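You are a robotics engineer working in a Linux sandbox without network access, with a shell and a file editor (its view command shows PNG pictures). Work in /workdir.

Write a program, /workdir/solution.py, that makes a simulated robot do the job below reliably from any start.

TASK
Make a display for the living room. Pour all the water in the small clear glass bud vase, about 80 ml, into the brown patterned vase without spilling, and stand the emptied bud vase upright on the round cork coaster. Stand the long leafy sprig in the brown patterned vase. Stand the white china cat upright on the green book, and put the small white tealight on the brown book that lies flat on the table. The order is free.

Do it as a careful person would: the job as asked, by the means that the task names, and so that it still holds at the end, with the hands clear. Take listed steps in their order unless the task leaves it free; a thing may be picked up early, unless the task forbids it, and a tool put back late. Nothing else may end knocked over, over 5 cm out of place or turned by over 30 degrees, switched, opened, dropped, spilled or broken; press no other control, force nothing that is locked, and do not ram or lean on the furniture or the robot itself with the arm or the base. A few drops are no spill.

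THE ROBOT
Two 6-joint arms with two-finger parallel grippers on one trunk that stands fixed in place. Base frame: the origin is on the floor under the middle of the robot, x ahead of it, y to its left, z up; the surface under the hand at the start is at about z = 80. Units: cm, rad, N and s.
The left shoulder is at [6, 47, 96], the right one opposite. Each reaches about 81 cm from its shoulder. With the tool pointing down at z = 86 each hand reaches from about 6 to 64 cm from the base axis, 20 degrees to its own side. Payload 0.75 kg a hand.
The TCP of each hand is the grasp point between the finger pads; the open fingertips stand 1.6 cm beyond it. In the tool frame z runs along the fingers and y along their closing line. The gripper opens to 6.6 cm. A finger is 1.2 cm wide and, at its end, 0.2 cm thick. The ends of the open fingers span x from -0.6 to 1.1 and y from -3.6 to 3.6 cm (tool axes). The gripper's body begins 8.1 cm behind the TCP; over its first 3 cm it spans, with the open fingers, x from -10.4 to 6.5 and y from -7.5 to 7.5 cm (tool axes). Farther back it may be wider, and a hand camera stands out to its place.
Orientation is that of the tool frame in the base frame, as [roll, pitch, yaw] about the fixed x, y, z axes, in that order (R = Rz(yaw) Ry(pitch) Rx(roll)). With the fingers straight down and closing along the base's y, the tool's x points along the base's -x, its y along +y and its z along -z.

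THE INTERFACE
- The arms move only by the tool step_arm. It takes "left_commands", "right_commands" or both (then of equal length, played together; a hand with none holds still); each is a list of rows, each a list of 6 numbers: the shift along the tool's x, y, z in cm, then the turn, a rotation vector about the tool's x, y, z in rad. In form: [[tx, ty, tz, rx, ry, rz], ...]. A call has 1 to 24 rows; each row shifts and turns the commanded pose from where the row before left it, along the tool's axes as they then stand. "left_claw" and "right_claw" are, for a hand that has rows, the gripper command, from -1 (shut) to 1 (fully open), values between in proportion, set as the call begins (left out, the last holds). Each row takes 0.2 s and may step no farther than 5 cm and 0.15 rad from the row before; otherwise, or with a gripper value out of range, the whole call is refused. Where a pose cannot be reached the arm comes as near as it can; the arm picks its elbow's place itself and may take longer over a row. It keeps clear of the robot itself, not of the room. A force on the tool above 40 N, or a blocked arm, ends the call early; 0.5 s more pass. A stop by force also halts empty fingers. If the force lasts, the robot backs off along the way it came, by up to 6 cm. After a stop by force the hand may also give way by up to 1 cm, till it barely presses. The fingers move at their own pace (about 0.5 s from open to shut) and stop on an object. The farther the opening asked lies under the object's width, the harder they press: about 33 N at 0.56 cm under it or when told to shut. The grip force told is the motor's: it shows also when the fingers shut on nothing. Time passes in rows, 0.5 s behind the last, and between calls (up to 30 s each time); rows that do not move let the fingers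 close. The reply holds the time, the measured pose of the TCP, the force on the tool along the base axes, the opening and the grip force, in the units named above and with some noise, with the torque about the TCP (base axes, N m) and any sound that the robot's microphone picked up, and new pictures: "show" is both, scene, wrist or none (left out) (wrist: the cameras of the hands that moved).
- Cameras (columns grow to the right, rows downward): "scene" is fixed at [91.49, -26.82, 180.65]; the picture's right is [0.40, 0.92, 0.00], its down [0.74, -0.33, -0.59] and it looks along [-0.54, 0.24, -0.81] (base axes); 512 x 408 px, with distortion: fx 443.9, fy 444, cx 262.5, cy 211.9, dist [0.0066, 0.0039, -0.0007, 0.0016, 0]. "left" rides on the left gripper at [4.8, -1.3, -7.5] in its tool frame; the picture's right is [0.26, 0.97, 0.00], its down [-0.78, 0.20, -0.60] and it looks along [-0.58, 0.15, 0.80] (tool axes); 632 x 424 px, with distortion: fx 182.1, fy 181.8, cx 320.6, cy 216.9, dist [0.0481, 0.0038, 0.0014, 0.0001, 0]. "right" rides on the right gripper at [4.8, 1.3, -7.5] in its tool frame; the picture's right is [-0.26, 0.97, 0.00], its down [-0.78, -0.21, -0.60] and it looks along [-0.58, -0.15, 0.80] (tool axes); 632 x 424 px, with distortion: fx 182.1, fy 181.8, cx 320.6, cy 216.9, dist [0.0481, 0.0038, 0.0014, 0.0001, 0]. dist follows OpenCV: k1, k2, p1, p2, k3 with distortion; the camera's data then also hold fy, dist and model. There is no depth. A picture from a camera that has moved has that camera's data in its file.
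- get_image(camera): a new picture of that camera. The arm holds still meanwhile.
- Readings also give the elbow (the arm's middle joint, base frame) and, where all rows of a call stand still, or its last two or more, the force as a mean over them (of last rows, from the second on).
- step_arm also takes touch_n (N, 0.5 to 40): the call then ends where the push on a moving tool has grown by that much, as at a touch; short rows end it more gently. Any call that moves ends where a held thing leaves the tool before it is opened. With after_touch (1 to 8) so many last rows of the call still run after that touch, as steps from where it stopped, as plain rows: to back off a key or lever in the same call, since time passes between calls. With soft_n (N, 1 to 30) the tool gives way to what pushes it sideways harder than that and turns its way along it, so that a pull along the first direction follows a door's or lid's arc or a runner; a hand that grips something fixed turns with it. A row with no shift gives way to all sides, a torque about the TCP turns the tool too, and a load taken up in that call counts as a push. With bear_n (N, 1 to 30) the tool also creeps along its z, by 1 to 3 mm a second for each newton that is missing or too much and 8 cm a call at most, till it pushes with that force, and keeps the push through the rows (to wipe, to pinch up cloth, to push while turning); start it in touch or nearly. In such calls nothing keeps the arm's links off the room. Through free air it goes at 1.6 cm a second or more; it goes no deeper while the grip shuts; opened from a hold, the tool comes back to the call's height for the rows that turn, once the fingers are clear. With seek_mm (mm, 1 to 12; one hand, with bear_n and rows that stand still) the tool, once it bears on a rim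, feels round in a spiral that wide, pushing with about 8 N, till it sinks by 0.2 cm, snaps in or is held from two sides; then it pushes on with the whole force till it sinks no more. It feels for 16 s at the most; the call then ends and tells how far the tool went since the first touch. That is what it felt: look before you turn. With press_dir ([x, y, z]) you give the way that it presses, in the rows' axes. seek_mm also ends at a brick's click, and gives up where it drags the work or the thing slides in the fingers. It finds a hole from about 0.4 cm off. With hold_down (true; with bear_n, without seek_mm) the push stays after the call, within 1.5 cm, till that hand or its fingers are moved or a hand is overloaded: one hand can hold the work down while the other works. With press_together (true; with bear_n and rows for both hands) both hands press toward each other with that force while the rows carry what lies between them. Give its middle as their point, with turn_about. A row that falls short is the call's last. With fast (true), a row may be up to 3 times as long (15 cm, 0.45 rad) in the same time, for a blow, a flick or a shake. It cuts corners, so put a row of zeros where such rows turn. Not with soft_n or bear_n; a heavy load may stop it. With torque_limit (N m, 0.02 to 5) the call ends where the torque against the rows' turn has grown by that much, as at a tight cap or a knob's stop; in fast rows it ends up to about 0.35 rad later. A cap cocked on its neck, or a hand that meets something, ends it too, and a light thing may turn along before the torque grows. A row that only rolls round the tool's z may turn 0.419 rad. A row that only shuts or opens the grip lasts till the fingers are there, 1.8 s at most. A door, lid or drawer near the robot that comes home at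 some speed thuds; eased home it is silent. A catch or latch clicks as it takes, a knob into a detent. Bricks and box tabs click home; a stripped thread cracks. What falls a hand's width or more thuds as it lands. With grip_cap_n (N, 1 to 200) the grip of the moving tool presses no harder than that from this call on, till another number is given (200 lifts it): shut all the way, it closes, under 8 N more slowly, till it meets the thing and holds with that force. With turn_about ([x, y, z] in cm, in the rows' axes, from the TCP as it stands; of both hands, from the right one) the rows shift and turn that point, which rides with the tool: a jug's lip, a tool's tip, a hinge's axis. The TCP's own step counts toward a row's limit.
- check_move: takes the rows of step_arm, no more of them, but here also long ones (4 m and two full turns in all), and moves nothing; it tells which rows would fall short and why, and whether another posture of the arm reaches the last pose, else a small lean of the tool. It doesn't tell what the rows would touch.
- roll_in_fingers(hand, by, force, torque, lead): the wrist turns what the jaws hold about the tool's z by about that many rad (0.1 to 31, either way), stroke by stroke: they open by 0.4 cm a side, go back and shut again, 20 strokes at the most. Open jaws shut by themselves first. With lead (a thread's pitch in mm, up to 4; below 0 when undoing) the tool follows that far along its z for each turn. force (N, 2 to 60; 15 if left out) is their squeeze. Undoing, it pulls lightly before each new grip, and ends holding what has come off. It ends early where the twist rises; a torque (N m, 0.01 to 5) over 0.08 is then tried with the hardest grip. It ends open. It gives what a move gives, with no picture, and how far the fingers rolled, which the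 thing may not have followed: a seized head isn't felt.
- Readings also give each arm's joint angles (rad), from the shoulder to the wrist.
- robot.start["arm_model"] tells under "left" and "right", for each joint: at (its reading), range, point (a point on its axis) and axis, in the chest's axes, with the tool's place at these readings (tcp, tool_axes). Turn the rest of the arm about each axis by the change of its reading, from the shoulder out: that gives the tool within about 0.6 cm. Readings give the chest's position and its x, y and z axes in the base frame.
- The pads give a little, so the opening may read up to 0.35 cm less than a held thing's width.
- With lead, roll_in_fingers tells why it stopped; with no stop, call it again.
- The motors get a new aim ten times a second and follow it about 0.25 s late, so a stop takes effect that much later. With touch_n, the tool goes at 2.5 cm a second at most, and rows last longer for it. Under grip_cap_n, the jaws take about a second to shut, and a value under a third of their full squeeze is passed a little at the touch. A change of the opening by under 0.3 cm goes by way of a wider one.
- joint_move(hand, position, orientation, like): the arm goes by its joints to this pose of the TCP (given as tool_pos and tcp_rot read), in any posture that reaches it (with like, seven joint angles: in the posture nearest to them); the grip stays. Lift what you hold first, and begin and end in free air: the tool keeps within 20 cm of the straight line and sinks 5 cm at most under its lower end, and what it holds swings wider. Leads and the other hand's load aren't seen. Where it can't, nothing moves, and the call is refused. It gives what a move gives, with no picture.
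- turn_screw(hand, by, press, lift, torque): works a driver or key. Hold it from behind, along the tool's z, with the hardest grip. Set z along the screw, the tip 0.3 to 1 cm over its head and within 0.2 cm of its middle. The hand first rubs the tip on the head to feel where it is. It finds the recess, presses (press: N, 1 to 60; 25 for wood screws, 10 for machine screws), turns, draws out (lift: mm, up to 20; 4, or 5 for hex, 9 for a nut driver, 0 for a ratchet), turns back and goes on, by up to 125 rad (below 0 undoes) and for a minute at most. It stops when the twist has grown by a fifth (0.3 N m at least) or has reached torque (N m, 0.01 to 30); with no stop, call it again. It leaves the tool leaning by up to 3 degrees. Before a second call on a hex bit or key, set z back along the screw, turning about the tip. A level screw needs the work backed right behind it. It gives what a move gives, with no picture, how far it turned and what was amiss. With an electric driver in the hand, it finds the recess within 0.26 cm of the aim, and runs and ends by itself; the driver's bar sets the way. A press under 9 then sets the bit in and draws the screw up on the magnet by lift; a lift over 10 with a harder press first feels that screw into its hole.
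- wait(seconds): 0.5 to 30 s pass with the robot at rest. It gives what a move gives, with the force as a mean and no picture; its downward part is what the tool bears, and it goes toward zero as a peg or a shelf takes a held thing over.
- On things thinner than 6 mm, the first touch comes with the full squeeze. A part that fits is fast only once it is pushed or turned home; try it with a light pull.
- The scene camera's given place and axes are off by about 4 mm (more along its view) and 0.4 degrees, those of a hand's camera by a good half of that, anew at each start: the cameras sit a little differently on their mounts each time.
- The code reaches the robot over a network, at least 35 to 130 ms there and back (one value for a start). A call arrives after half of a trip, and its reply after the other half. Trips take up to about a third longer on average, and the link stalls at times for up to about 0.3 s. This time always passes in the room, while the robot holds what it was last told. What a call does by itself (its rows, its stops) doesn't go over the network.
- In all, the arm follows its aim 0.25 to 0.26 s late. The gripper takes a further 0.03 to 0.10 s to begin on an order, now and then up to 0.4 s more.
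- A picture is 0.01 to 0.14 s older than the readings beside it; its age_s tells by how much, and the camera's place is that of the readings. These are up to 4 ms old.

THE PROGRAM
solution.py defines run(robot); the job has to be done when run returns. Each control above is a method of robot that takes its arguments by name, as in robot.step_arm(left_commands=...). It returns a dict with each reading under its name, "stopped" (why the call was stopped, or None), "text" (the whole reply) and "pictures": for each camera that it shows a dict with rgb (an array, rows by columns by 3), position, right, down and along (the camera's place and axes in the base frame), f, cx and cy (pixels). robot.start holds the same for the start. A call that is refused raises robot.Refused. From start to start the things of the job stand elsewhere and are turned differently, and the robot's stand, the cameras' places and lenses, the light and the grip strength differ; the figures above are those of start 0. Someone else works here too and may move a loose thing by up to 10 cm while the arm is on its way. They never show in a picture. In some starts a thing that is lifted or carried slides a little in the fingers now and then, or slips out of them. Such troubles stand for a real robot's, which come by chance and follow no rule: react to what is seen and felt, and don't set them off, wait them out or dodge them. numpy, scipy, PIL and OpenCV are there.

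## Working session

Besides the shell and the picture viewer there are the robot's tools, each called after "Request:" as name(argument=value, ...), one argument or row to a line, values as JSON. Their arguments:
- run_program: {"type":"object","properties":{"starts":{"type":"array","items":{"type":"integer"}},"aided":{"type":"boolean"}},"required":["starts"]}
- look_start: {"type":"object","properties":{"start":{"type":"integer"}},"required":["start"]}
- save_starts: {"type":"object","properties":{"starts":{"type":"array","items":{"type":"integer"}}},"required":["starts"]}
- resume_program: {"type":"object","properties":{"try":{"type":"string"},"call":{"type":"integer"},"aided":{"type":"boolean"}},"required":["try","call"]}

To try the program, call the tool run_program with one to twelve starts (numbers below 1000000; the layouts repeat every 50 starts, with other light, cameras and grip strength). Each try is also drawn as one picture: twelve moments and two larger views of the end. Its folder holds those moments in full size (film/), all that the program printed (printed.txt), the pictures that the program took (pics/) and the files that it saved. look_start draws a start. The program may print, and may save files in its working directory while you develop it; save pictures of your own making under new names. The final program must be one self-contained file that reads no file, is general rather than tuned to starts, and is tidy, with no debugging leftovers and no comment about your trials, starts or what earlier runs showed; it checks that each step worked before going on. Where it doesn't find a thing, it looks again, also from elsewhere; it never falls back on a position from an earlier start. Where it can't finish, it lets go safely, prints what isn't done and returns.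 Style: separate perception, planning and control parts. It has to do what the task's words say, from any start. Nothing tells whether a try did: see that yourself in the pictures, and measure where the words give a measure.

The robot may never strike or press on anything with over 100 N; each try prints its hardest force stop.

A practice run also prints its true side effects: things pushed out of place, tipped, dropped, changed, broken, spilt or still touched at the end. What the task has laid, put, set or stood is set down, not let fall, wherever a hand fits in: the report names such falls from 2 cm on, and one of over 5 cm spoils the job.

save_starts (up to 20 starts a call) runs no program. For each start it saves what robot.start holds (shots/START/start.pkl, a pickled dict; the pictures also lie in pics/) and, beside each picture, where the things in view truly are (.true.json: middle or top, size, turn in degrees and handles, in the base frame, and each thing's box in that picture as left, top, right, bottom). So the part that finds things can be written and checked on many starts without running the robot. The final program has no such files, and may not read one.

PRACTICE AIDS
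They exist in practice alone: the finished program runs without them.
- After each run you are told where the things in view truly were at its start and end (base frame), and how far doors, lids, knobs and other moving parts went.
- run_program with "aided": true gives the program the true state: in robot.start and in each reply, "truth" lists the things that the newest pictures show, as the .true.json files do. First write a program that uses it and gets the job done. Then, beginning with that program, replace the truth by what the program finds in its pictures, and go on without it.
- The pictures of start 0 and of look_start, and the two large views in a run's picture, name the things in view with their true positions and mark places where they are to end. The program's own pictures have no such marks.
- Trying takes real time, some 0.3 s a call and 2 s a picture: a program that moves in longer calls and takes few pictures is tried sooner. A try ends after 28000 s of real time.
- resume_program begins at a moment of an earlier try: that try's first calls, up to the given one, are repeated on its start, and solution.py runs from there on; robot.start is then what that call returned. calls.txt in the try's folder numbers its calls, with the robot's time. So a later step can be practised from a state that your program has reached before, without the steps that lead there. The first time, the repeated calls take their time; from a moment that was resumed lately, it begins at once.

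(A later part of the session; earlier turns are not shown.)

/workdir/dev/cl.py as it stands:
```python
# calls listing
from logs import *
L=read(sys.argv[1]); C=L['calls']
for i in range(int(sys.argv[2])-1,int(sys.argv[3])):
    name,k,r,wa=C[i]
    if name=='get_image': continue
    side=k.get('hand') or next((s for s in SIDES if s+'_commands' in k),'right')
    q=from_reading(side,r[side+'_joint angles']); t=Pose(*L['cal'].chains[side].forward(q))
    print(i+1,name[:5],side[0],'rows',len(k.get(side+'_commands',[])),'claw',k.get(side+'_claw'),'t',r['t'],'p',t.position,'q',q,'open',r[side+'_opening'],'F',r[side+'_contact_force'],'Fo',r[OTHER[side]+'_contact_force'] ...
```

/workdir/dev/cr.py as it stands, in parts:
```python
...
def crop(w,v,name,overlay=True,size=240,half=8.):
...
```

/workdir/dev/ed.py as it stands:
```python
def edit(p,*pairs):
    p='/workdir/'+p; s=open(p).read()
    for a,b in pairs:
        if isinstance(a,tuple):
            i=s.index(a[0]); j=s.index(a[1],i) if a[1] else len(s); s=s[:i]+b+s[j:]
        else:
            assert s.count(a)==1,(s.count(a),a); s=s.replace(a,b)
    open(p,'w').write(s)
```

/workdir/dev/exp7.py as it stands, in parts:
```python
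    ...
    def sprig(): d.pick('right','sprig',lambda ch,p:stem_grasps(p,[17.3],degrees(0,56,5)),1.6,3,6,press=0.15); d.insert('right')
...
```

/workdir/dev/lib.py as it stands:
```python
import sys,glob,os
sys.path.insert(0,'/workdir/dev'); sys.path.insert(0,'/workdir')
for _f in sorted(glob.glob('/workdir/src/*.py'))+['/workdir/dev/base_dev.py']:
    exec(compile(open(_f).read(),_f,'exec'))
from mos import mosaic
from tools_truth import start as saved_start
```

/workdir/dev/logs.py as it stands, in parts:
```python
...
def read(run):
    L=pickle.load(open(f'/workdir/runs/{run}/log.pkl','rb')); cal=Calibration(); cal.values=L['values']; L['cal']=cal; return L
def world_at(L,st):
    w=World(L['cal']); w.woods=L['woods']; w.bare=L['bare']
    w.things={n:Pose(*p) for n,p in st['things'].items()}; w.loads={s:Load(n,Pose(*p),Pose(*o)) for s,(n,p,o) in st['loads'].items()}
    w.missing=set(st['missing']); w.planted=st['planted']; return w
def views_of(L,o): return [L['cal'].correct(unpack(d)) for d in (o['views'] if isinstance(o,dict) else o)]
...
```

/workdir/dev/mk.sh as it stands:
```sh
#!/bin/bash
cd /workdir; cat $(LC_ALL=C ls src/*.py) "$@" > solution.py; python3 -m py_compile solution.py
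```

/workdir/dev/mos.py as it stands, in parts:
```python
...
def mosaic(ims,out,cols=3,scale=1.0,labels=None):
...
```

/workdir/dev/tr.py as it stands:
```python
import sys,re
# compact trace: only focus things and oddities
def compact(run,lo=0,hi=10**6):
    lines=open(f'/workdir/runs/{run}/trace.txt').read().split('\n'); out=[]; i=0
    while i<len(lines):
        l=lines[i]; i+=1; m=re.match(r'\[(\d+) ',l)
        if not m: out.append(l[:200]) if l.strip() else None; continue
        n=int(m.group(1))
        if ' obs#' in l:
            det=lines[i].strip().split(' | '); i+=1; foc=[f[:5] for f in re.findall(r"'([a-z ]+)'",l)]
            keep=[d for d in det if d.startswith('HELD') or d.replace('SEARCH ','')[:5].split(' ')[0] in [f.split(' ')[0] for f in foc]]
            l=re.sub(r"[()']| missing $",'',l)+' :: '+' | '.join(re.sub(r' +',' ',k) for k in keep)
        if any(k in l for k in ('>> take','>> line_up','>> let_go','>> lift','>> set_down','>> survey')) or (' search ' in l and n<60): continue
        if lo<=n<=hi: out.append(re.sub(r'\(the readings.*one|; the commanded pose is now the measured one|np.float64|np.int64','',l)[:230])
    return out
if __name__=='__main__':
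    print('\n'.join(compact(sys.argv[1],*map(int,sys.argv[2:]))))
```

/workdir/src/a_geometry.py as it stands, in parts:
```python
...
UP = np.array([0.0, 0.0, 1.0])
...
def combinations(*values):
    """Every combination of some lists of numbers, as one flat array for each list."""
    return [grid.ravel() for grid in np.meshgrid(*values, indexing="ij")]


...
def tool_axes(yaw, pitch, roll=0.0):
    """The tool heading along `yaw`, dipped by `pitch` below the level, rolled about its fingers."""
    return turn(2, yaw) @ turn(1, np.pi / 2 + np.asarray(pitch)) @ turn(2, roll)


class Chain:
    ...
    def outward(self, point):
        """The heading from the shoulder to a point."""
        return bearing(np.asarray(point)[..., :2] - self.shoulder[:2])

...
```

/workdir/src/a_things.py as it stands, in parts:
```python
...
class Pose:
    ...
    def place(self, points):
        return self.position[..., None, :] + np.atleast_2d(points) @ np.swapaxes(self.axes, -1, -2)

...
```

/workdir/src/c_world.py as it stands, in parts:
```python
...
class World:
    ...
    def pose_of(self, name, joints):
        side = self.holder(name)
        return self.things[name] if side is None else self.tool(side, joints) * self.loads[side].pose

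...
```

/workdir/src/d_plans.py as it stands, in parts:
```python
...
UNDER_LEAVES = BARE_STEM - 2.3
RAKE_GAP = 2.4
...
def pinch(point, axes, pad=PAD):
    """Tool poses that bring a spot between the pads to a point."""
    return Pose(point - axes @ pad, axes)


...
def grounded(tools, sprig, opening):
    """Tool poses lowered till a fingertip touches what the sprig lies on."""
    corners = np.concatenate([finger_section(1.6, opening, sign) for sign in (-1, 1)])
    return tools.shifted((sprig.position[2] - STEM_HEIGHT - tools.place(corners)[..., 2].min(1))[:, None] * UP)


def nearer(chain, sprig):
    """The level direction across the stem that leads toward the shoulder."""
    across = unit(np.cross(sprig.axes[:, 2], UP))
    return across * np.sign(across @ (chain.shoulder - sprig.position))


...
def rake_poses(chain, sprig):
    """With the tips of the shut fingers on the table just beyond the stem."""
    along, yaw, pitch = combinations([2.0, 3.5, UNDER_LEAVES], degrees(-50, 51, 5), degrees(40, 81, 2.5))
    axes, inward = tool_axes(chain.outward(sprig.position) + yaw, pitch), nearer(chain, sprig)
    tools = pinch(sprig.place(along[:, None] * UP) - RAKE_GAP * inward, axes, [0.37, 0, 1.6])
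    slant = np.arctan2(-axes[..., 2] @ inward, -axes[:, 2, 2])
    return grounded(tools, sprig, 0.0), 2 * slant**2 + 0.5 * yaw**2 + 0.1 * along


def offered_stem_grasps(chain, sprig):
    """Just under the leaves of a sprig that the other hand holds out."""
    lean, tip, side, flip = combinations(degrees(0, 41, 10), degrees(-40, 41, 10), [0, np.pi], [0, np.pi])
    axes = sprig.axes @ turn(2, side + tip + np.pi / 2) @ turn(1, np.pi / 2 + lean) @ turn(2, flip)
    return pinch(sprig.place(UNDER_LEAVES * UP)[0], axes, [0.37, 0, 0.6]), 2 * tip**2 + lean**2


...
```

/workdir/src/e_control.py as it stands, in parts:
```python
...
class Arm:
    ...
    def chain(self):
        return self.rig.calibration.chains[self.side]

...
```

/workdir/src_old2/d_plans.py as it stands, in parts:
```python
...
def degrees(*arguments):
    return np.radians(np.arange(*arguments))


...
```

```bash
cd /workdir/dev; python3 - <<'EOF'
from ed import edit
edit('src/d_plans.py',(('''    along, yaw, pitch = combinations([2.0''','''def offered_stem'''),'''    along, gap, yaw, pitch = combinations([2.0, 3.5, UNDER_LEAVES], [1.7, RAKE_GAP], degrees(-50, 51, 5),
                                          degrees(40, 81, 2.5))
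    axes, inward = tool_axes(chain.outward(sprig.position) + yaw, pitch), nearer(chain, sprig)
    tools = pinch(sprig.place(along[:, None] * UP) - gap[:, None] * inward, axes, [0.37, 0, 1.6])
    slant = np.arctan2(-axes[..., 2] @ inward, -axes[:, 2, 2])
    return grounded(tools, sprig, 0.0), 2 * slant**2 + 0.5 * yaw**2 + 0.1 * along + 4 * (RAKE_GAP - gap)


'''))
EOF
./mk.sh dev/harness.py; export OMP_NUM_THREADS=1 OPENBLAS_NUM_THREADS=1; (python3 g2.py 5 36 136 236 336 436 536 636 736 836 > /tmp/a.txt & python3 g2.py 123 223 323 423 105 205 116 216 316 117 217 > /tmp/b.txt; wait); cat /tmp/a.txt /tmp/b.txt
```

```text
5 [65. 12.] [49. -4.]    -    |    -    | rake l 2.4 lean 19 tip 36 q 1.07 0.77  =>    -    | l 0.6 lean 30 tip 5 q 0.93 1.01 1s
36 [65.  7.] [ 53. -12.]    -    |    -    | rake l 4.9 lean 18 tip 47 q 1.13 0.73  =>    -    | l 1.0 lean 35 tip 5 q 1.01 0.87 0s
136 [64.  7.] [ 53. -12.]    -    |    -    | rake l 3.7 lean 21 tip 43 q 1.13 0.72  =>    -    | l 1.0 lean 35 tip 5 q 1.00 0.90 0s
236 [65.  8.] [ 53. -12.]    -    |    -    | rake l 3.6 lean 21 tip 44 q 1.12 0.73  =>    -    | l 1.0 lean 35 tip 5 q 0.99 0.90 0s
336 [65.  7.] [ 53. -12.]    -    |    -    | rake l 3.7 lean 21 tip 44 q 1.14 0.69  =>    -    | l 1.0 lean 35 tip 5 q 1.01 0.87 0s
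436 [65.  7.] [ 53. -12.]    -    |    -    | rake l 6.4 lean 21 tip 44 q 1.12 0.75  =>    -    | l 1.0 lean 35 tip 5 q 1.02 0.86 0s
536 [66.  7.] [ 53. -12.]    -    |    -    | rake l 6.6 lean 21 tip 44 q 1.13 0.72  =>    -    | l 1.0 lean 35 tip 5 q 1.03 0.83 0s
636 [65.  8.] [ 53. -12.]    -    |    -    | rake l 3.0 lean 26 tip 38 q 1.12 0.72  =>    -    | l 0.9 lean 35 tip 5 q 0.97 0.95 0s
736 [65.  7.] [ 53. -12.]    -    |    -    | rake l 4.9 lean 18 tip 47 q 1.14 0.73  =>    -    | l 1.0 lean 35 tip 5 q 1.01 0.86 0s
836 [66.  7.] [ 53. -12.]    -    |    -    | rake l 7.7 lean 18 tip 47 q 1.14 0.71  =>    -    | l 1.1 lean 35 tip 5 q 1.05 0.79 0s
123 [64. 12.] [54.  3.]    -    |    -    | rake l 3.1 lean 40 tip 28 q 1.11 0.75  =>    -    | l 1.7 lean 45 tip 10 q 0.98 1.00 1s
223 [65. 13.] [54.  3.]    -    |    -    | rake l 2.8 lean 35 tip 30 q 1.09 0.78  =>    -    | l 1.0 lean 45 tip 5 q 0.95 1.07 1s
323 [65. 12.] [54.  3.]    -    |    -    | rake l 2.8 lean 37 tip 32 q 1.08 0.81  =>    -    | l 1.0 lean 45 tip 5 q 0.96 1.05 1s
423 [65. 12.] [54.  3.]    -    |    -    | rake l 3.0 lean 35 tip 30 q 1.11 0.73  =>    -    | l 1.1 lean 45 tip 5 q 0.96 1.03 0s
105 [64. 12.] [49. -4.]    -    |    -    | rake l 2.3 lean 22 tip 34 q 1.05 0.80  =>    -    | l 0.6 lean 30 tip 5 q 0.91 1.03 1s
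205 [65. 13.] [49. -4.]    -    |    -    | rake l 2.3 lean 20 tip 38 q 1.02 0.89  =>    -    | l 0.6 lean 30 tip 5 q 0.91 1.03 0s
116 [64.  7.] [54. -5.] r 2.7 lean -30 tip 20 q 1.05 0.78 |    -    | rake r 4.6 lean -39 tip 25 q 1.12 0.71  => r 2.3 lean -30 tip 15 q 1.10 0.68 | l 1.0 lean 35 tip 5 q 1.00 0.90 1s
216 [65.  8.] [54. -5.] r 3.4 lean -30 tip 20 q 1.13 0.62 |    -    | rake l 4.0 lean 21 tip 44 q 1.12 0.73  => r 3.7 lean -35 tip 20 q 1.11 0.71 | l 1.0 lean 35 tip 5 q 0.99 0.90 1s
316 [65.  7.] [54. -5.] r 2.9 lean -30 tip 20 q 1.12 0.66 |    -    | rake l 5.0 lean 21 tip 44 q 1.14 0.69  => r 2.9 lean -30 tip 20 q 1.07 0.75 | l 1.0 lean 35 tip 5 q 1.01 0.87 1s
117 [64.  7.] [ 44. -10.] r 2.2 lean -35 tip 15 q 1.13 0.64 |    -    | rake r 3.6 lean -27 tip 34 q 1.02 0.89  => r 2.0 lean -25 tip 15 q 1.09 0.65 | l 1.0 lean 35 tip 5 q 1.00 0.90 1s
217 [65.  8.] [ 44. -10.] r 2.6 lean -35 tip 20 q 1.12 0.66 |    -    | rake l 3.6 lean 21 tip 44 q 1.12 0.73  => r 2.3 lean -20 tip 20 q 1.08 0.67 | l 1.0 lean 35 tip 5 q 0.99 0.90 1s
```

Request:
run_program(
  starts=[55,86,1,4,8,9,11,12,14,15,18,21],
  aided=true,
)

```text
start 55: the program ran to its end; ended at 439 s after 238 calls; force stops 0; side effects: none; picture: runs/015_start55/film.png
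truly, at the start (base frame, cm): bud vase middle [55.4, -23.1, 87.5], turned 35.0 degrees; brown patterned vase middle [49.2, -4.1, 89.5], turned 57.0 degrees; coaster middle [39.4, -23.0, 80.3], turned 167.0 degrees; bay sprig middle [65.1, -6.0, 80.5], turned 0.0 degrees; white china cat middle [36.2, 9.0, 85.1], turned 29.0 degrees; book middle [38.5, 30.3, 81.2], turned -180.0 degrees; tealight middle [38.2, -5.9, 80.8], turned 43.0 degrees; book middle [38.5, -41.7, 81.2], turned -180.0 degrees
truly, at the end (base frame, cm): bud vase middle [39.3, -23.3, 88.1], turned 45.0 degrees; brown patterned vase middle [49.2, -4.1, 89.5], turned 57.0 degrees; coaster middle [39.4, -23.0, 80.3], turned 167.0 degrees; bay sprig middle [48.7, -11.0, 80.5], turned 87.0 degrees; white china cat middle [38.3, 30.2, 87.5], turned -30.0 degrees; book middle [38.5, 30.2, 81.2], turned -178.0 degrees; tealight middle [38.7, -41.6, 83.2], turned -147.0 degrees; book middle [38.6, -41.8, 81.2], turned 180.0 degrees
truly, parts that move: water mister trigger turns from 0 (shut) to 20 (open) degrees: -0 at the start, -0 to -0 on the way, -0 at the end; third table drawer slides from 0 (shut) to 340 (open) mm: 0 at the start, 0 to 0 on the way, 0 at the end; radio tuning knob turns from 0 (shut) to 270 (open) degrees: 0 at the start, 0 to 0 on the way, 0 at the end; radio volume knob turns from 0 (shut) to 270 (open) degrees: 0 at the start, 0 to 0 on the way, 0 at the end; second table drawer slides from 0 (shut) to 340 (open) mm: 0 at the start, 0 to 0 on the way, 0 at the end

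start 86: the program ran to its end; ended at 478 s after 258 calls; force stops 1, the hardest at 40 N; side effects: none; picture: runs/015_start86/film.png
truly, at the start (base frame, cm): bud vase middle [54.4, -29.7, 87.5], turned -125.0 degrees; brown patterned vase middle [53.3, -12.2, 89.5], turned 10.0 degrees; coaster middle [37.9, -29.9, 80.3], turned 139.0 degrees; bay sprig middle [65.1, -11.0, 80.5], turned 0.0 degrees; white china cat middle [51.1, 8.3, 85.1], turned -11.0 degrees; book middle [38.5, 25.3, 81.2], turned -180.0 degrees; tealight middle [37.9, 3.8, 80.8], turned 69.0 degrees; book middle [38.5, -46.7, 81.2], turned -180.0 degrees
truly, at the end (base frame, cm): bud vase middle [38.2, -29.9, 88.1], turned -98.0 degrees; brown patterned vase middle [53.3, -12.2, 89.5], turned 9.0 degrees; coaster middle [37.9, -29.9, 80.3], turned 139.0 degrees; bay sprig middle [51.9, -13.3, 98.2], turned 71.0 degrees; white china cat middle [38.3, 25.0, 87.5], turned 111.0 degrees; book middle [38.5, 25.2, 81.2], turned -180.0 degrees; tealight middle [38.3, -46.6, 83.2], turned 9.0 degrees; book middle [38.5, -46.8, 81.2], turned 180.0 degrees
truly, parts that move: water mister trigger turns from 0 (shut) to 20 (open) degrees: -0 at the start, -0 to -0 on the way, -0 at the end; third table drawer slides from 0 (shut) to 340 (open) mm: 0 at the start, 0 to 0 on the way, 0 at the end; radio tuning knob turns from 0 (shut) to 270 (open) degrees: 0 at the start, 0 to 0 on the way, 0 at the end; radio volume knob turns from 0 (shut) to 270 (open) degrees: 0 at the start, 0 to 0 on the way, 0 at the end; second table drawer slides from 0 (shut) to 340 (open) mm: 0 at the start, 0 to 0 on the way, 0 at the end; right table drawer slides from 0 (shut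) to 340 (open) mm: 0 at the start, 0 to 0 on the way, 0 at the end

start 1: the program ran to its end; ended at 458 s after 244 calls; force stops 1, the hardest at 40 N; side effects: none; picture: runs/015_start1/film.png
truly, at the start (base frame, cm): bud vase middle [48.2, -14.7, 87.5], turned 65.0 degrees; brown patterned vase middle [48.0, -2.0, 89.5], turned -90.0 degrees; coaster middle [35.0, -16.1, 80.3], turned -175.0 degrees; bay sprig middle [60.1, -6.0, 80.5], turned 0.0 degrees; white china cat middle [39.6, 13.8, 85.1], turned -63.0 degrees; book middle [33.5, 30.3, 81.2], turned -180.0 degrees; tealight middle [38.9, 5.1, 80.8], turned 168.0 degrees; book middle [33.5, -41.7, 81.2], turned -180.0 degrees
truly, at the end (base frame, cm): bud vase middle [35.1, -16.3, 88.1], turned 79.0 degrees; brown patterned vase middle [53.5, -2.5, 89.5], turned -93.0 degrees; coaster middle [35.0, -16.1, 80.3], turned -175.0 degrees; bay sprig middle [52.2, -3.7, 98.2], turned 80.0 degrees; white china cat middle [33.7, 30.4, 87.5], turned -30.0 degrees; book middle [33.5, 30.2, 81.2], turned 179.0 degrees; tealight middle [33.9, -42.0, 83.2], turned 118.0 degrees; book middle [33.6, -42.0, 81.2], turned -180.0 degrees
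truly, parts that move: water mister trigger turns from 0 (shut) to 20 (open) degrees: -0 at the start, -0 to -0 on the way, -0 at the end; third table drawer slides from 0 (shut) to 340 (open) mm: 0 at the start, 0 to 0 on the way, 0 at the end; radio tuning knob turns from 0 (shut) to 270 (open) degrees: 0 at the start, 0 to 0 on the way, 0 at the end; radio volume knob turns from 0 (shut) to 270 (open) degrees: 0 at the start, 0 to 0 on the way, 0 at the end; second table drawer slides from 0 (shut) to 340 (open) mm: 0 at the start, 0 to 0 on the way, 0 at the end

start 4: the program ran to its end; ended at 403 s after 211 calls; force stops 0; side effects: none; picture: runs/015_start4/film.png
truly, at the start (base frame, cm): bud vase middle [48.1, -32.2, 87.5], turned -95.0 degrees; brown patterned vase middle [48.0, -4.1, 89.5], turned -178.0 degrees; coaster middle [37.0, -25.7, 80.3], turned -101.0 degrees; bay sprig middle [60.1, -11.0, 80.5], turned 0.0 degrees; white china cat middle [34.3, 7.5, 85.1], turned -101.0 degrees; book middle [33.5, 25.3, 81.2], turned -180.0 degrees; tealight middle [38.8, -4.7, 80.8], turned 142.0 degrees; book middle [33.5, -46.7, 81.2], turned -180.0 degrees
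truly, at the end (base frame, cm): bud vase middle [37.0, -25.8, 88.1], turned -69.0 degrees; brown patterned vase middle [48.0, -4.1, 89.5], turned -178.0 degrees; coaster middle [37.0, -25.8, 80.3], turned -101.0 degrees; bay sprig middle [47.3, -5.9, 98.5], turned 135.0 degrees; white china cat middle [33.4, 25.2, 87.5], turned -41.0 degrees; book middle [33.5, 25.2, 81.2], turned -179.0 degrees; tealight middle [33.6, -46.7, 83.2], turned -46.0 degrees; book middle [33.5, -46.5, 81.2], turned -180.0 degrees
truly, parts that move: water mister trigger turns from 0 (shut) to 20 (open) degrees: -0 at the start, -0 to -0 on the way, -0 at the end; third table drawer slides from 0 (shut) to 340 (open) mm: 0 at the start, 0 to 0 on the way, 0 at the end; radio tuning knob turns from 0 (shut) to 270 (open) degrees: 0 at the start, 0 to 0 on the way, 0 at the end; radio volume knob turns from 0 (shut) to 270 (open) degrees: 0 at the start, 0 to 0 on the way, 0 at the end; second table drawer slides from 0 (shut) to 340 (open) mm: 0 at the start, 0 to 0 on the way, 0 at the end

start 8: the program ran to its end; ended at 483 s after 273 calls; force stops 0; side effects: none; picture: runs/015_start8/film.png
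truly, at the start (base frame, cm): bud vase middle [46.9, -21.2, 87.5], turned -178.0 degrees; brown patterned vase middle [46.4, 2.6, 89.5], turned -9.0 degrees; coaster middle [32.8, -11.1, 80.3], turned 159.0 degrees; bay sprig middle [60.1, -1.0, 80.5], turned 0.0 degrees; white china cat middle [49.1, 15.9, 85.1], turned -45.0 degrees; book middle [33.5, 35.3, 81.2], turned -180.0 degrees; tealight middle [39.7, 14.9, 80.8], turned -102.0 degrees; book middle [33.5, -36.7, 81.2], turned -180.0 degrees
truly, at the end (base frame, cm): bud vase middle [32.9, -11.0, 88.1], turned -157.0 degrees; brown patterned vase middle [46.4, 2.6, 89.5], turned -9.0 degrees; coaster middle [32.8, -11.1, 80.3], turned 159.0 degrees; bay sprig middle [45.5, 0.8, 98.5], turned 125.0 degrees; white china cat middle [33.7, 35.5, 87.5], turned -21.0 degrees; book middle [33.5, 35.2, 81.2], turned 178.0 degrees; tealight middle [33.8, -37.0, 83.2], turned -176.0 degrees; book middle [33.9, -37.2, 81.2], turned 180.0 degrees
truly, parts that move: water mister trigger turns from 0 (shut) to 20 (open) degrees: -0 at the start, -0 to -0 on the way, -0 at the end; third table drawer slides from 0 (shut) to 340 (open) mm: 0 at the start, 0 to 0 on the way, 0 at the end; radio tuning knob turns from 0 (shut) to 270 (open) degrees: 0 at the start, 0 to 0 on the way, 0 at the end; radio volume knob turns from 0 (shut) to 270 (open) degrees: 0 at the start, 0 to 0 on the way, 0 at the end; second table drawer slides from 0 (shut) to 340 (open) mm: 0 at the start, 0 to 0 on the way, 0 at the end
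Trouble: no grasp on the tealight is within reach.

start 9: the program ran to its end; ended at 391 s after 215 calls; force stops 0; side effects: none; picture: runs/015_start9/film.png
truly, at the start (base frame, cm): bud vase middle [49.6, -30.3, 87.5], turned 173.0 degrees; brown patterned vase middle [47.6, -3.7, 89.5], turned 8.0 degrees; coaster middle [35.8, -18.9, 80.3], turned -119.0 degrees; bay sprig middle [60.1, -6.0, 80.5], turned 0.0 degrees; white china cat middle [33.5, 14.6, 85.1], turned -125.0 degrees; book middle [33.5, 30.2, 81.2], turned -180.0 degrees; tealight middle [29.1, -8.0, 80.8], turned 168.0 degrees; book middle [33.5, -41.8, 81.2], turned -180.0 degrees
truly, at the end (base frame, cm): bud vase middle [35.9, -19.0, 88.1], turned -167.0 degrees; brown patterned vase middle [47.6, -3.7, 89.5], turned 8.0 degrees; coaster middle [35.8, -18.9, 80.3], turned -119.0 degrees; bay sprig middle [45.9, -4.7, 98.5], turned 104.0 degrees; white china cat middle [33.5, 30.1, 87.5], turned -29.0 degrees; book middle [33.5, 30.2, 81.2], turned -177.0 degrees; tealight middle [33.8, -40.8, 83.2], turned 119.0 degrees; book middle [33.5, -40.8, 81.2], turned -180.0 degrees
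truly, parts that move: water mister trigger turns from 0 (shut) to 20 (open) degrees: -0 at the start, -0 to -0 on the way, -0 at the end; third table drawer slides from 0 (shut) to 340 (open) mm: 0 at the start, 0 to 0 on the way, 0 at the end; radio tuning knob turns from 0 (shut) to 270 (open) degrees: 0 at the start, 0 to 0 on the way, 0 at the end; radio volume knob turns from 0 (shut) to 270 (open) degrees: 0 at the start, 0 to 0 on the way, 0 at the end; second table drawer slides from 0 (shut) to 340 (open) mm: 0 at the start, 0 to 0 on the way, 0 at the end

start 11: the program ran to its end; ended at 399 s after 221 calls; force stops 0; side effects: none; picture: runs/015_start11/film.png
truly, at the start (base frame, cm): bud vase middle [50.5, -16.2, 87.5], turned -89.0 degrees; brown patterned vase middle [48.6, -0.9, 89.5], turned 96.0 degrees; coaster middle [33.7, -17.2, 80.3], turned -82.0 degrees; bay sprig middle [60.1, -6.0, 80.5], turned 0.0 degrees; white china cat middle [50.4, 12.5, 85.1], turned 175.0 degrees; book middle [33.5, 30.2, 81.2], turned -180.0 degrees; tealight middle [39.0, -4.0, 80.8], turned 116.0 degrees; book middle [33.5, -41.8, 81.2], turned -180.0 degrees
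truly, at the end (base frame, cm): bud vase middle [34.1, -17.0, 88.1], turned -80.0 degrees; brown patterned vase middle [48.6, -0.9, 89.5], turned 96.0 degrees; coaster middle [33.7, -17.2, 80.3], turned -81.0 degrees; bay sprig middle [48.4, -2.8, 98.4], turned 141.0 degrees; white china cat middle [33.6, 29.8, 87.5], turned 151.0 degrees; book middle [33.5, 30.2, 81.2], turned -177.0 degrees; tealight middle [33.6, -41.8, 83.2], turned -86.0 degrees; book middle [33.5, -41.8, 81.2], turned -180.0 degrees
truly, parts that move: water mister trigger turns from 0 (shut) to 20 (open) degrees: -0 at the start, -0 to -0 on the way, -0 at the end; third table drawer slides from 0 (shut) to 340 (open) mm: 0 at the start, 0 to 0 on the way, 0 at the end; radio tuning knob turns from 0 (shut) to 270 (open) degrees: 0 at the start, 0 to 0 on the way, 0 at the end; radio volume knob turns from 0 (shut) to 270 (open) degrees: 0 at the start, 0 to 0 on the way, 0 at the end; second table drawer slides from 0 (shut) to 340 (open) mm: 0 at the start, 0 to 0 on the way, 0 at the end

start 12: the program ran to its end; ended at 406 s after 229 calls; force stops 0; side effects: none; picture: runs/015_start12/film.png
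truly, at the start (base frame, cm): bud vase middle [46.2, -16.0, 87.5], turned -120.0 degrees; brown patterned vase middle [42.3, 0.9, 89.5], turned 79.0 degrees; coaster middle [32.6, -15.0, 80.3], turned -56.0 degrees; bay sprig middle [60.1, -1.0, 80.5], turned 0.0 degrees; white china cat middle [36.3, 15.0, 85.1], turned 13.0 degrees; book middle [33.5, 35.3, 81.2], turned -180.0 degrees; tealight middle [31.3, 7.2, 80.8], turned 145.0 degrees; book middle [33.5, -36.7, 81.2], turned -180.0 degrees
truly, at the end (base frame, cm): bud vase middle [32.8, -14.9, 88.1], turned -110.0 degrees; brown patterned vase middle [42.3, 0.9, 89.5], turned 79.0 degrees; coaster middle [32.6, -15.0, 80.3], turned -56.0 degrees; bay sprig middle [41.2, -0.7, 98.5], turned 119.0 degrees; white china cat middle [33.8, 35.3, 87.5], turned -20.0 degrees; book middle [33.5, 35.2, 81.2], turned -180.0 degrees; tealight middle [33.5, -36.8, 83.2], turned -35.0 degrees; book middle [33.5, -36.6, 81.2], turned -180.0 degrees
truly, parts that move: water mister trigger turns from 0 (shut) to 20 (open) degrees: -0 at the start, -0 to -0 on the way, -0 at the end; third table drawer slides from 0 (shut) to 340 (open) mm: 0 at the start, 0 to 0 on the way, 0 at the end; radio tuning knob turns from 0 (shut) to 270 (open) degrees: 0 at the start, 0 to 0 on the way, 0 at the end; radio volume knob turns from 0 (shut) to 270 (open) degrees: 0 at the start, 0 to 0 on the way, 0 at the end; second table drawer slides from 0 (shut) to 340 (open) mm: 0 at the start, 0 to 0 on the way, 0 at the end

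start 14: the program ran to its end; ended at 417 s after 221 calls; force stops 0; side effects: none; picture: runs/015_start14/film.png
truly, at the start (base frame, cm): bud vase middle [51.7, -29.3, 87.5], turned 176.0 degrees; brown patterned vase middle [46.5, -4.2, 89.5], turned 94.0 degrees; coaster middle [39.1, -21.2, 80.3], turned 35.0 degrees; bay sprig middle [60.1, -6.0, 80.5], turned 0.0 degrees; white china cat middle [43.1, 7.1, 85.1], turned -169.0 degrees; book middle [33.5, 30.2, 81.2], turned -180.0 degrees; tealight middle [30.5, -5.0, 80.8], turned 162.0 degrees; book middle [33.5, -41.8, 81.2], turned -180.0 degrees
truly, at the end (base frame, cm): bud vase middle [39.0, -20.9, 88.1], turned -165.0 degrees; brown patterned vase middle [46.5, -4.2, 89.5], turned 95.0 degrees; coaster middle [39.1, -21.2, 80.3], turned 36.0 degrees; bay sprig middle [44.5, -4.4, 98.5], turned 74.0 degrees; white china cat middle [33.1, 29.6, 87.5], turned 56.0 degrees; book middle [33.5, 30.2, 81.2], turned -176.0 degrees; tealight middle [33.9, -41.6, 83.2], turned 108.0 degrees; book middle [33.5, -41.8, 81.2], turned 180.0 degrees
truly, parts that move: water mister trigger turns from 0 (shut) to 20 (open) degrees: -0 at the start, -0 to -0 on the way, -0 at the end; third table drawer slides from 0 (shut) to 340 (open) mm: 0 at the start, 0 to 0 on the way, 0 at the end; radio tuning knob turns from 0 (shut) to 270 (open) degrees: 0 at the start, 0 to 0 on the way, 0 at the end; radio volume knob turns from 0 (shut) to 270 (open) degrees: 0 at the start, 0 to 0 on the way, 0 at the end; second table drawer slides from 0 (shut) to 340 (open) mm: 0 at the start, 0 to 0 on the way, 0 at the end

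start 15: the program ran to its end; ended at 380 s after 211 calls; force stops 0; side effects: none; picture: runs/015_start15/film.png
truly, at the start (base frame, cm): bud vase middle [48.0, -16.1, 87.5], turned 156.0 degrees; brown patterned vase middle [35.5, -9.3, 89.5], turned -96.0 degrees; coaster middle [33.6, -23.3, 80.3], turned 128.0 degrees; bay sprig middle [60.1, -6.0, 80.5], turned 0.0 degrees; white china cat middle [44.8, 16.9, 85.1], turned -32.0 degrees; book middle [33.5, 30.2, 81.2], turned -180.0 degrees; tealight middle [30.6, 9.0, 80.8], turned -12.0 degrees; book middle [33.5, -41.8, 81.2], turned -180.0 degrees
truly, at the end (base frame, cm): bud vase middle [33.7, -23.7, 88.1], turned 164.0 degrees; brown patterned vase middle [35.5, -9.3, 89.5], turned -96.0 degrees; coaster middle [33.6, -23.3, 80.3], turned 128.0 degrees; bay sprig middle [34.7, -7.5, 98.4], turned 168.0 degrees; white china cat middle [33.6, 30.3, 87.5], turned -31.0 degrees; book middle [33.5, 30.2, 81.2], turned -179.0 degrees; tealight middle [33.8, -42.0, 83.2], turned -93.0 degrees; book middle [33.5, -42.2, 81.2], turned 180.0 degrees
truly, parts that move: water mister trigger turns from 0 (shut) to 20 (open) degrees: -0 at the start, -0 to -0 on the way, -0 at the end; third table drawer slides from 0 (shut) to 340 (open) mm: 0 at the start, 0 to 0 on the way, 0 at the end; radio tuning knob turns from 0 (shut) to 270 (open) degrees: 0 at the start, 0 to 0 on the way, 0 at the end; radio volume knob turns from 0 (shut) to 270 (open) degrees: 0 at the start, 0 to 0 on the way, 0 at the end; second table drawer slides from 0 (shut) to 340 (open) mm: 0 at the start, 0 to 0 on the way, 0 at the end; right table drawer slides from 0 (shut) to 340 (open) mm: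 0 at the start, 0 to 0 on the way, 0 at the end

start 18: the program ran to its end; ended at 415 s after 221 calls; force stops 1, the hardest at 40 N; side effects: none; picture: runs/015_start18/film.png
truly, at the start (base frame, cm): bud vase middle [46.8, -12.9, 87.5], turned -97.0 degrees; brown patterned vase middle [48.7, -0.2, 89.5], turned -11.0 degrees; coaster middle [36.0, -22.1, 80.3], turned -86.0 degrees; bay sprig middle [60.1, -6.0, 80.5], turned 0.0 degrees; white china cat middle [42.0, 16.0, 85.1], turned 74.0 degrees; book middle [33.5, 30.2, 81.2], turned -180.0 degrees; tealight middle [32.9, 10.6, 80.8], turned 92.0 degrees; book middle [33.5, -41.8, 81.2], turned -180.0 degrees
truly, at the end (base frame, cm): bud vase middle [36.2, -22.3, 88.1], turned -99.0 degrees; brown patterned vase middle [48.7, -0.2, 89.5], turned -10.0 degrees; coaster middle [36.0, -22.1, 80.3], turned -86.0 degrees; bay sprig middle [46.7, -0.3, 98.5], turned 73.0 degrees; white china cat middle [33.6, 29.9, 87.5], turned 151.0 degrees; book middle [33.5, 30.2, 81.2], turned -178.0 degrees; tealight middle [33.5, -42.2, 83.2], turned 162.0 degrees; book middle [33.4, -41.9, 81.2], turned -180.0 degrees
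truly, parts that move: water mister trigger turns from 0 (shut) to 20 (open) degrees: -0 at the start, -0 to -0 on the way, -0 at the end; third table drawer slides from 0 (shut) to 340 (open) mm: 0 at the start, 0 to 0 on the way, 0 at the end; radio tuning knob turns from 0 (shut) to 270 (open) degrees: 0 at the start, 0 to 0 on the way, 0 at the end; radio volume knob turns from 0 (shut) to 270 (open) degrees: 0 at the start, 0 to 0 on the way, 0 at the end; second table drawer slides from 0 (shut) to 340 (open) mm: 0 at the start, 0 to 0 on the way, 0 at the end; right table drawer slides from 0 (shut) to 340 (open) mm: 0 at the start, 0 to 0 on the way, 0 at the end

start 21: the program ran to its end; ended at 397 s after 214 calls; force stops 0; side effects: none; picture: runs/015_start21/film.png
truly, at the start (base frame, cm): bud vase middle [48.6, -26.8, 87.5], turned 167.0 degrees; brown patterned vase middle [35.4, 3.8, 89.5], turned 3.0 degrees; coaster middle [33.7, -25.2, 80.3], turned -21.0 degrees; bay sprig middle [60.1, -6.0, 80.5], turned 0.0 degrees; white china cat middle [49.5, 14.0, 85.1], turned -162.0 degrees; book middle [33.5, 30.2, 81.2], turned -180.0 degrees; tealight middle [31.5, -9.7, 80.8], turned 82.0 degrees; book middle [33.5, -41.8, 81.2], turned -180.0 degrees
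truly, at the end (base frame, cm): bud vase middle [34.0, -25.4, 88.1], turned -164.0 degrees; brown patterned vase middle [35.4, 3.8, 89.5], turned 3.0 degrees; coaster middle [33.7, -25.2, 80.3], turned -21.0 degrees; bay sprig middle [35.5, 1.8, 98.5], turned 160.0 degrees; white china cat middle [33.4, 29.9, 87.5], turned 151.0 degrees; book middle [33.5, 30.2, 81.2], turned -178.0 degrees; tealight middle [33.7, -41.8, 83.2], turned 63.0 degrees; book middle [33.5, -41.8, 81.2], turned -180.0 degrees
truly, parts that move: water mister trigger turns from 0 (shut) to 20 (open) degrees: -0 at the start, -0 to -0 on the way, -0 at the end; third table drawer slides from 0 (shut) to 340 (open) mm: 0 at the start, 0 to 0 on the way, 0 at the end; radio tuning knob turns from 0 (shut) to 270 (open) degrees: 0 at the start, 0 to 0 on the way, 0 at the end; radio volume knob turns from 0 (shut) to 270 (open) degrees: 0 at the start, 0 to 0 on the way, 0 at the end; second table drawer slides from 0 (shut) to 340 (open) mm: 0 at the start, 0 to 0 on the way, 0 at the end
```

```bash
cd /workdir; python3 dev/tr.py 015_start55 165 | cut -c1-220; cd dev;  export OMP_NUM_THREADS=1 OPENBLAS_NUM_THREADS=1; python3 cl.py 015_start55 205 240 | cut -c1-200
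```

```text
[165 313s] obs#16 bud vase, coaster shift 0.40 :: HELD bud v 0.40/1.3/0.4 d=[-0.21 0.26 0.22] r=[ 1.25 0.95 -0. ] | coast 0.40/0.3/0.1 | SEARCH coaster 0.40/0.3 at [ 40.21 -23.16 80. ]
[172 321s] obs#17 bud vase, shift 0.16 :: bud v 0.41/2.4/0.2
[176 333s] >> plant
[176 333s] >> rake
[182 342s] obs#18 sprig, shift 0.37 :: sprig 0.51/1.2/0.4
[189 355s] obs#19 sprig, shift 6.74 :: sprig 0.04/1.1/0.8 | SEARCH sprig 0.52/1.1 at [59.23 12.16 80.35]
[192 366s] >> pick sprig insertion stem_grasps
[198 375s] obs#20 sprig, shift 0.13 :: sprig 0.40/0.9/0.1 | SEARCH sprig 0.43/1.0 at [59.38 11.06 80.35]
[204 381s] obs#21 sprig, shift 0.11 :: sprig 0.38/0.9/0.1 | SEARCH sprig 0.41/0.9 at [59.36 11.46 80.35]
[206 388s] reach_for True opening 0.45 q [ 0.44  1.08  0.84  1.01  0.92 -1.72]
[213 401s] obs#22 sprig, vase shift 3.91 :: HELD sprig 0.26/1.0/3.9 d=[-3.07 -1.43 -1.96] r=[-4.3 8.5 -0. ] | vase 0.55/1.5/0.4
[217 404s] obs#23 sprig, vase shift 0.62 :: HELD sprig 0.27/1.0/0.6 d=[ 0.01 -0.62 0.03] r=[-1.5 -0.16 0. ] | vase 0.56/1.6/0.1
[224 412s] obs#24 sprig, shift 0.70 :: HELD sprig 0.26/0.8/0.7 d=[0.12 0. 0.48] r=[ 0. -0.99 0. ]
[228 424s] HEARD heard: thud
[232 434s] >> review
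[236 436s] obs#25  shift 0.00 :: 
[236 436s] leaves 0.30
[237 438s] >> finish
[238 439s] cpu 51
205 step_ r rows 5 claw None t 385.5 p [59.95 -6.38 82.07] q [ 0.44  1.08  0.84  1.01  0.93 -1.72] open 2.01 F [-17.9, -12.0, 9.6] Fo [-3.5, 5.0, 0.1]   
206 step_ r rows 6 claw -1.0 t 387.5 p [59.87 -6.24 81.76] q [ 0.44  1.08  0.84  1.01  0.92 -1.72] open 0.45 F [-7.5, -6.4, 7.3] Fo [-4.6, 3.6, -0.2]   
207 step_ r rows 9 claw None t 389.9 p [59.89 -9.3  86.39] q [ 0.39  0.94  0.98  1.02  0.95 -1.75] open 0.45 F [22.8, 10.9, -6.9] Fo [-3.8, 4.5, 0.6]   
208 step_ l rows 6 claw None t 391.8 p [ 36.97  11.7  120.32] q [-0.82 -0.2   1.63 -0.1   0.73 -0.02] open 6.58 F [11.3, -10.3, 8.6] Fo [21.3, 9.7, -6.2]   
209 step_ r rows 20 claw None t 396.8 p [ 53.42 -13.17 120.41] q [ 0.47  0.41  0.74  0.45  1.28 -1.95] open 0.45 F [19.1, 7.5, 9.5] Fo [8.8, -7.7, 4.2]   
210 step_ r rows 20 claw None t 401.4 p [ 43.72  -7.95 119.67] q [ 0.92  0.07  1.36 -0.5   0.81 -2.51] open 0.45 F [11.2, 14.1, 8.6] Fo [7.8, -6.4, 2.7]   
214 step_ r rows 4 claw None t 403.8 p [ 42.68  -7.84 121.67] q [ 0.94  0.08  1.26 -0.45  0.93 -2.31] open 0.42 F [-7.1, -12.5, -10.7] Fo [7.6, -5.4, 2.4]   
218 step_ r rows 6 claw None t 406.6 p [ 42.46  -7.7  119.09] q [ 0.94  0.08  1.34 -0.46  0.88 -2.27] open 0.45 F [10.3, 15.0, 8.7] Fo [6.3, -4.7, 2.1]   
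219 step_ r rows 1 claw None t 407.4 p [ 42.56  -7.77 119.58] q [ 0.94  0.07  1.33 -0.45  0.88 -2.27] open 0.44 F [-0.2, 1.2, -6.7] Fo [5.6, -5.6, 2.1]   
220 step_ r rows 1 claw None t 408.2 p [ 42.7   -7.57 118.94] q [ 0.94  0.09  1.33 -0.47  0.88 -2.26] open 0.45 F [0.9, 0.5, 6.0] Fo [6.0, -5.1, 1.2]   
221 step_ r rows 14 claw None t 411.6 p [ 44.1   -6.96 114.81] q [ 0.91  0.15  1.33 -0.39  0.88 -2.3 ] open 0.43 F [-10.6, -12.1, -8.5] Fo [5.7, -5.5, 2.0]   
225 step_ r rows 19 claw None t 417.0 p [ 47.69  -4.79 101.52] q [ 0.85  0.41  1.3  -0.28  0.83 -2.36] open 0.44 F [0.5, 2.4, 7.4] Fo [4.8, -3.8, 0.7]   
226 step_ r rows 4 claw -0.6848484848484848 t 419.5 p [ 47.71  -4.81 101.52] q [ 0.85  0.41  1.3  -0.28  0.83 -2.36] open 1.05 F [-1.7, -3.6, -1.6] Fo [4.3, -3.5, 1.4]   
227 step_ r rows 4 claw -0.09090909090909083 t 421.1 p [ 47.69  -4.74 101.59] q [ 0.85  0.41  1.3  -0.27  0.83 -2.36] open 3.05 F [-1.2, -0.4, -0.4] Fo [3.3, -3.2, 0.8]   
228 step_ r rows 10 claw None t 423.7 p [ 42.68  -7.55 108.81] q [ 0.9   0.2   1.37 -0.27  0.98 -2.35] open 3.05 F [9.3, 12.1, 1.8] Fo [3.5, -1.9, 1.5]  HEARD 
229 step_ r rows 4 claw 1.0 t 425.7 p [ 42.7   -7.57 108.82] q [ 0.9   0.2   1.37 -0.27  0.98 -2.35] open 6.58 F [0.7, 3.7, 4.0] Fo [3.0, -2.9, -0.3]   
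230 step_ r rows 24 claw None t 431.2 p [ 21.99 -35.21 120.83] q [ 0.43 -0.79  1.81  0.22  1.55 -0.35] open 6.58 F [3.3, 1.7, 9.2] Fo [3.1, -2.4, -0.1]   
231 step_ r rows 1 claw None t 432.0 p [ 22.57 -35.79 120.16] q [ 0.4  -0.81  1.85  0.21  1.52 -0.32] open 6.58 F [3.8, 2.8, 9.8] Fo [2.1, -2.6, 0.6]   
232 step_ l rows 9 claw None t 434.5 p [ 22.97  36.53 120.28] q [-0.35 -0.8   1.84 -0.24  1.55  0.37] open 6.58 F [7.6, -0.4, 9.1] Fo [2.6, 2.5, 7.8]   
233 step_ r rows 3 claw None t 435.7 p [ 22.63 -35.85 120.14] q [ 0.39 -0.81  1.85  0.21  1.52 -0.32] open 6.58 F [2.9, 2.5, 6.6] Fo [7.0, 0.5, 8.7]   
237 step_ r rows 3 claw None t 437.5 p [ 22.61 -35.86 120.08] q [ 0.39 -0.81  1.85  0.21  1.52 -0.32] open 6.58 F [3.7, 2.7, 5.9] Fo [6.4, 0.2, 7.7]   
238 step_ r rows 3 claw None t 438.7 p [ 22.61 -35.86 120.08] q [ 0.39 -0.81  1.85  0.21  1.52 -0.32] open 6.58 F [1.8, 3.2, 5.4] Fo [5.5, -0.8, 6.8]   Traceback (most recent call last):
  File "/workdir/dev/cl.py", line 5, in <module>
    name,k,r,wa=C[i]
                ~^^^
IndexError: list index out of range
```

View /workdir/runs/015_start55/film.png

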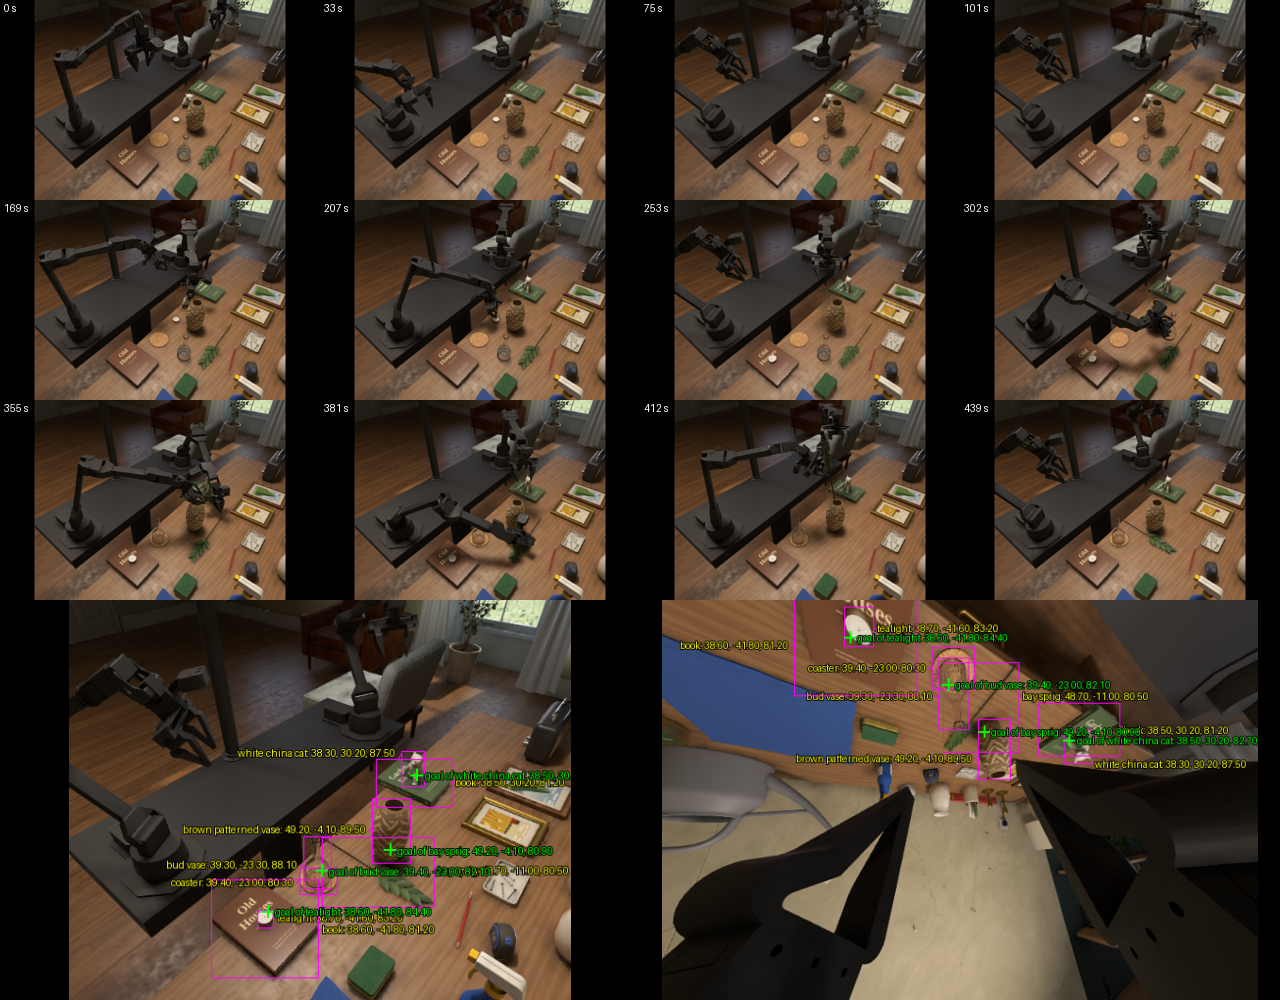

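```bash
cd /workdir/dev; export OMP_NUM_THREADS=1 OPENBLAS_NUM_THREADS=1; cat > sc.py <<'EOF'
# sprig crops with truth: RUN k,k
from logs import *
from cr import crop
ims=[]; L=read(sys.argv[1])
for k in map(int,sys.argv[2].split(',')):
    o=L['obs'][k]; w=world_at(L,o['after']); vs=views_of(L,o)[-3:]; p=w.pose_of('sprig',vs[-1].joints); T=o['truth'].get('bay sprig',{})
    print(k,'end',p.position,'mid',p.place(18*UP)[0],'dir',p.axes[:,2],'x',p.axes[:,0],'truth',{a:b for a,b in T.items() if a not in ('name','box')})
    for v in vs:
        im=crop(w,v,'sprig',size=400,half=22.)
        ims.append(im if im is not None else np.zeros((400,400,3),np.uint8))
mosaic(ims,'/workdir/view/a.png',3)
EOF
python3 sc.py 015_start55 21,22,24
```

```text
21 end [59.3  12.04 80.35] mid [59.7  -5.96 80.35] dir [ 0.02 -1.    0.  ] x [1.   0.02 0.  ] truth {'centre': [59.1, -6.1, 80.5], 'size': [7.1, 1.2, 36.0], 'yaw': 2.0, 'tilt': 90, 'foot_top_z': [79.6, 81.3], 'call': 204}
22 end [ 53.07  -6.41 101.61] mid [ 45.8   -7.33 118.05] dir [-0.4  -0.05  0.91] x [-0.27  0.96 -0.07] truth {'centre': [44.2, -7.2, 119.8], 'size': [7.1, 1.2, 36.0], 'yaw': 110.0, 'tilt': 20, 'foot_top_z': [102.5, 137.1], 'call': 213}
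24 end [49.76 -4.03 95.91] mid [ 45.9   -6.67 113.3 ] dir [-0.21 -0.15  0.97] x [-0.13  0.98  0.12] truth {'centre': [44.7, -6.4, 114.7], 'size': [7.1, 1.2, 36.0], 'yaw': 97.0, 'tilt': 16, 'foot_top_z': [96.5, 132.9], 'call': 224}
```

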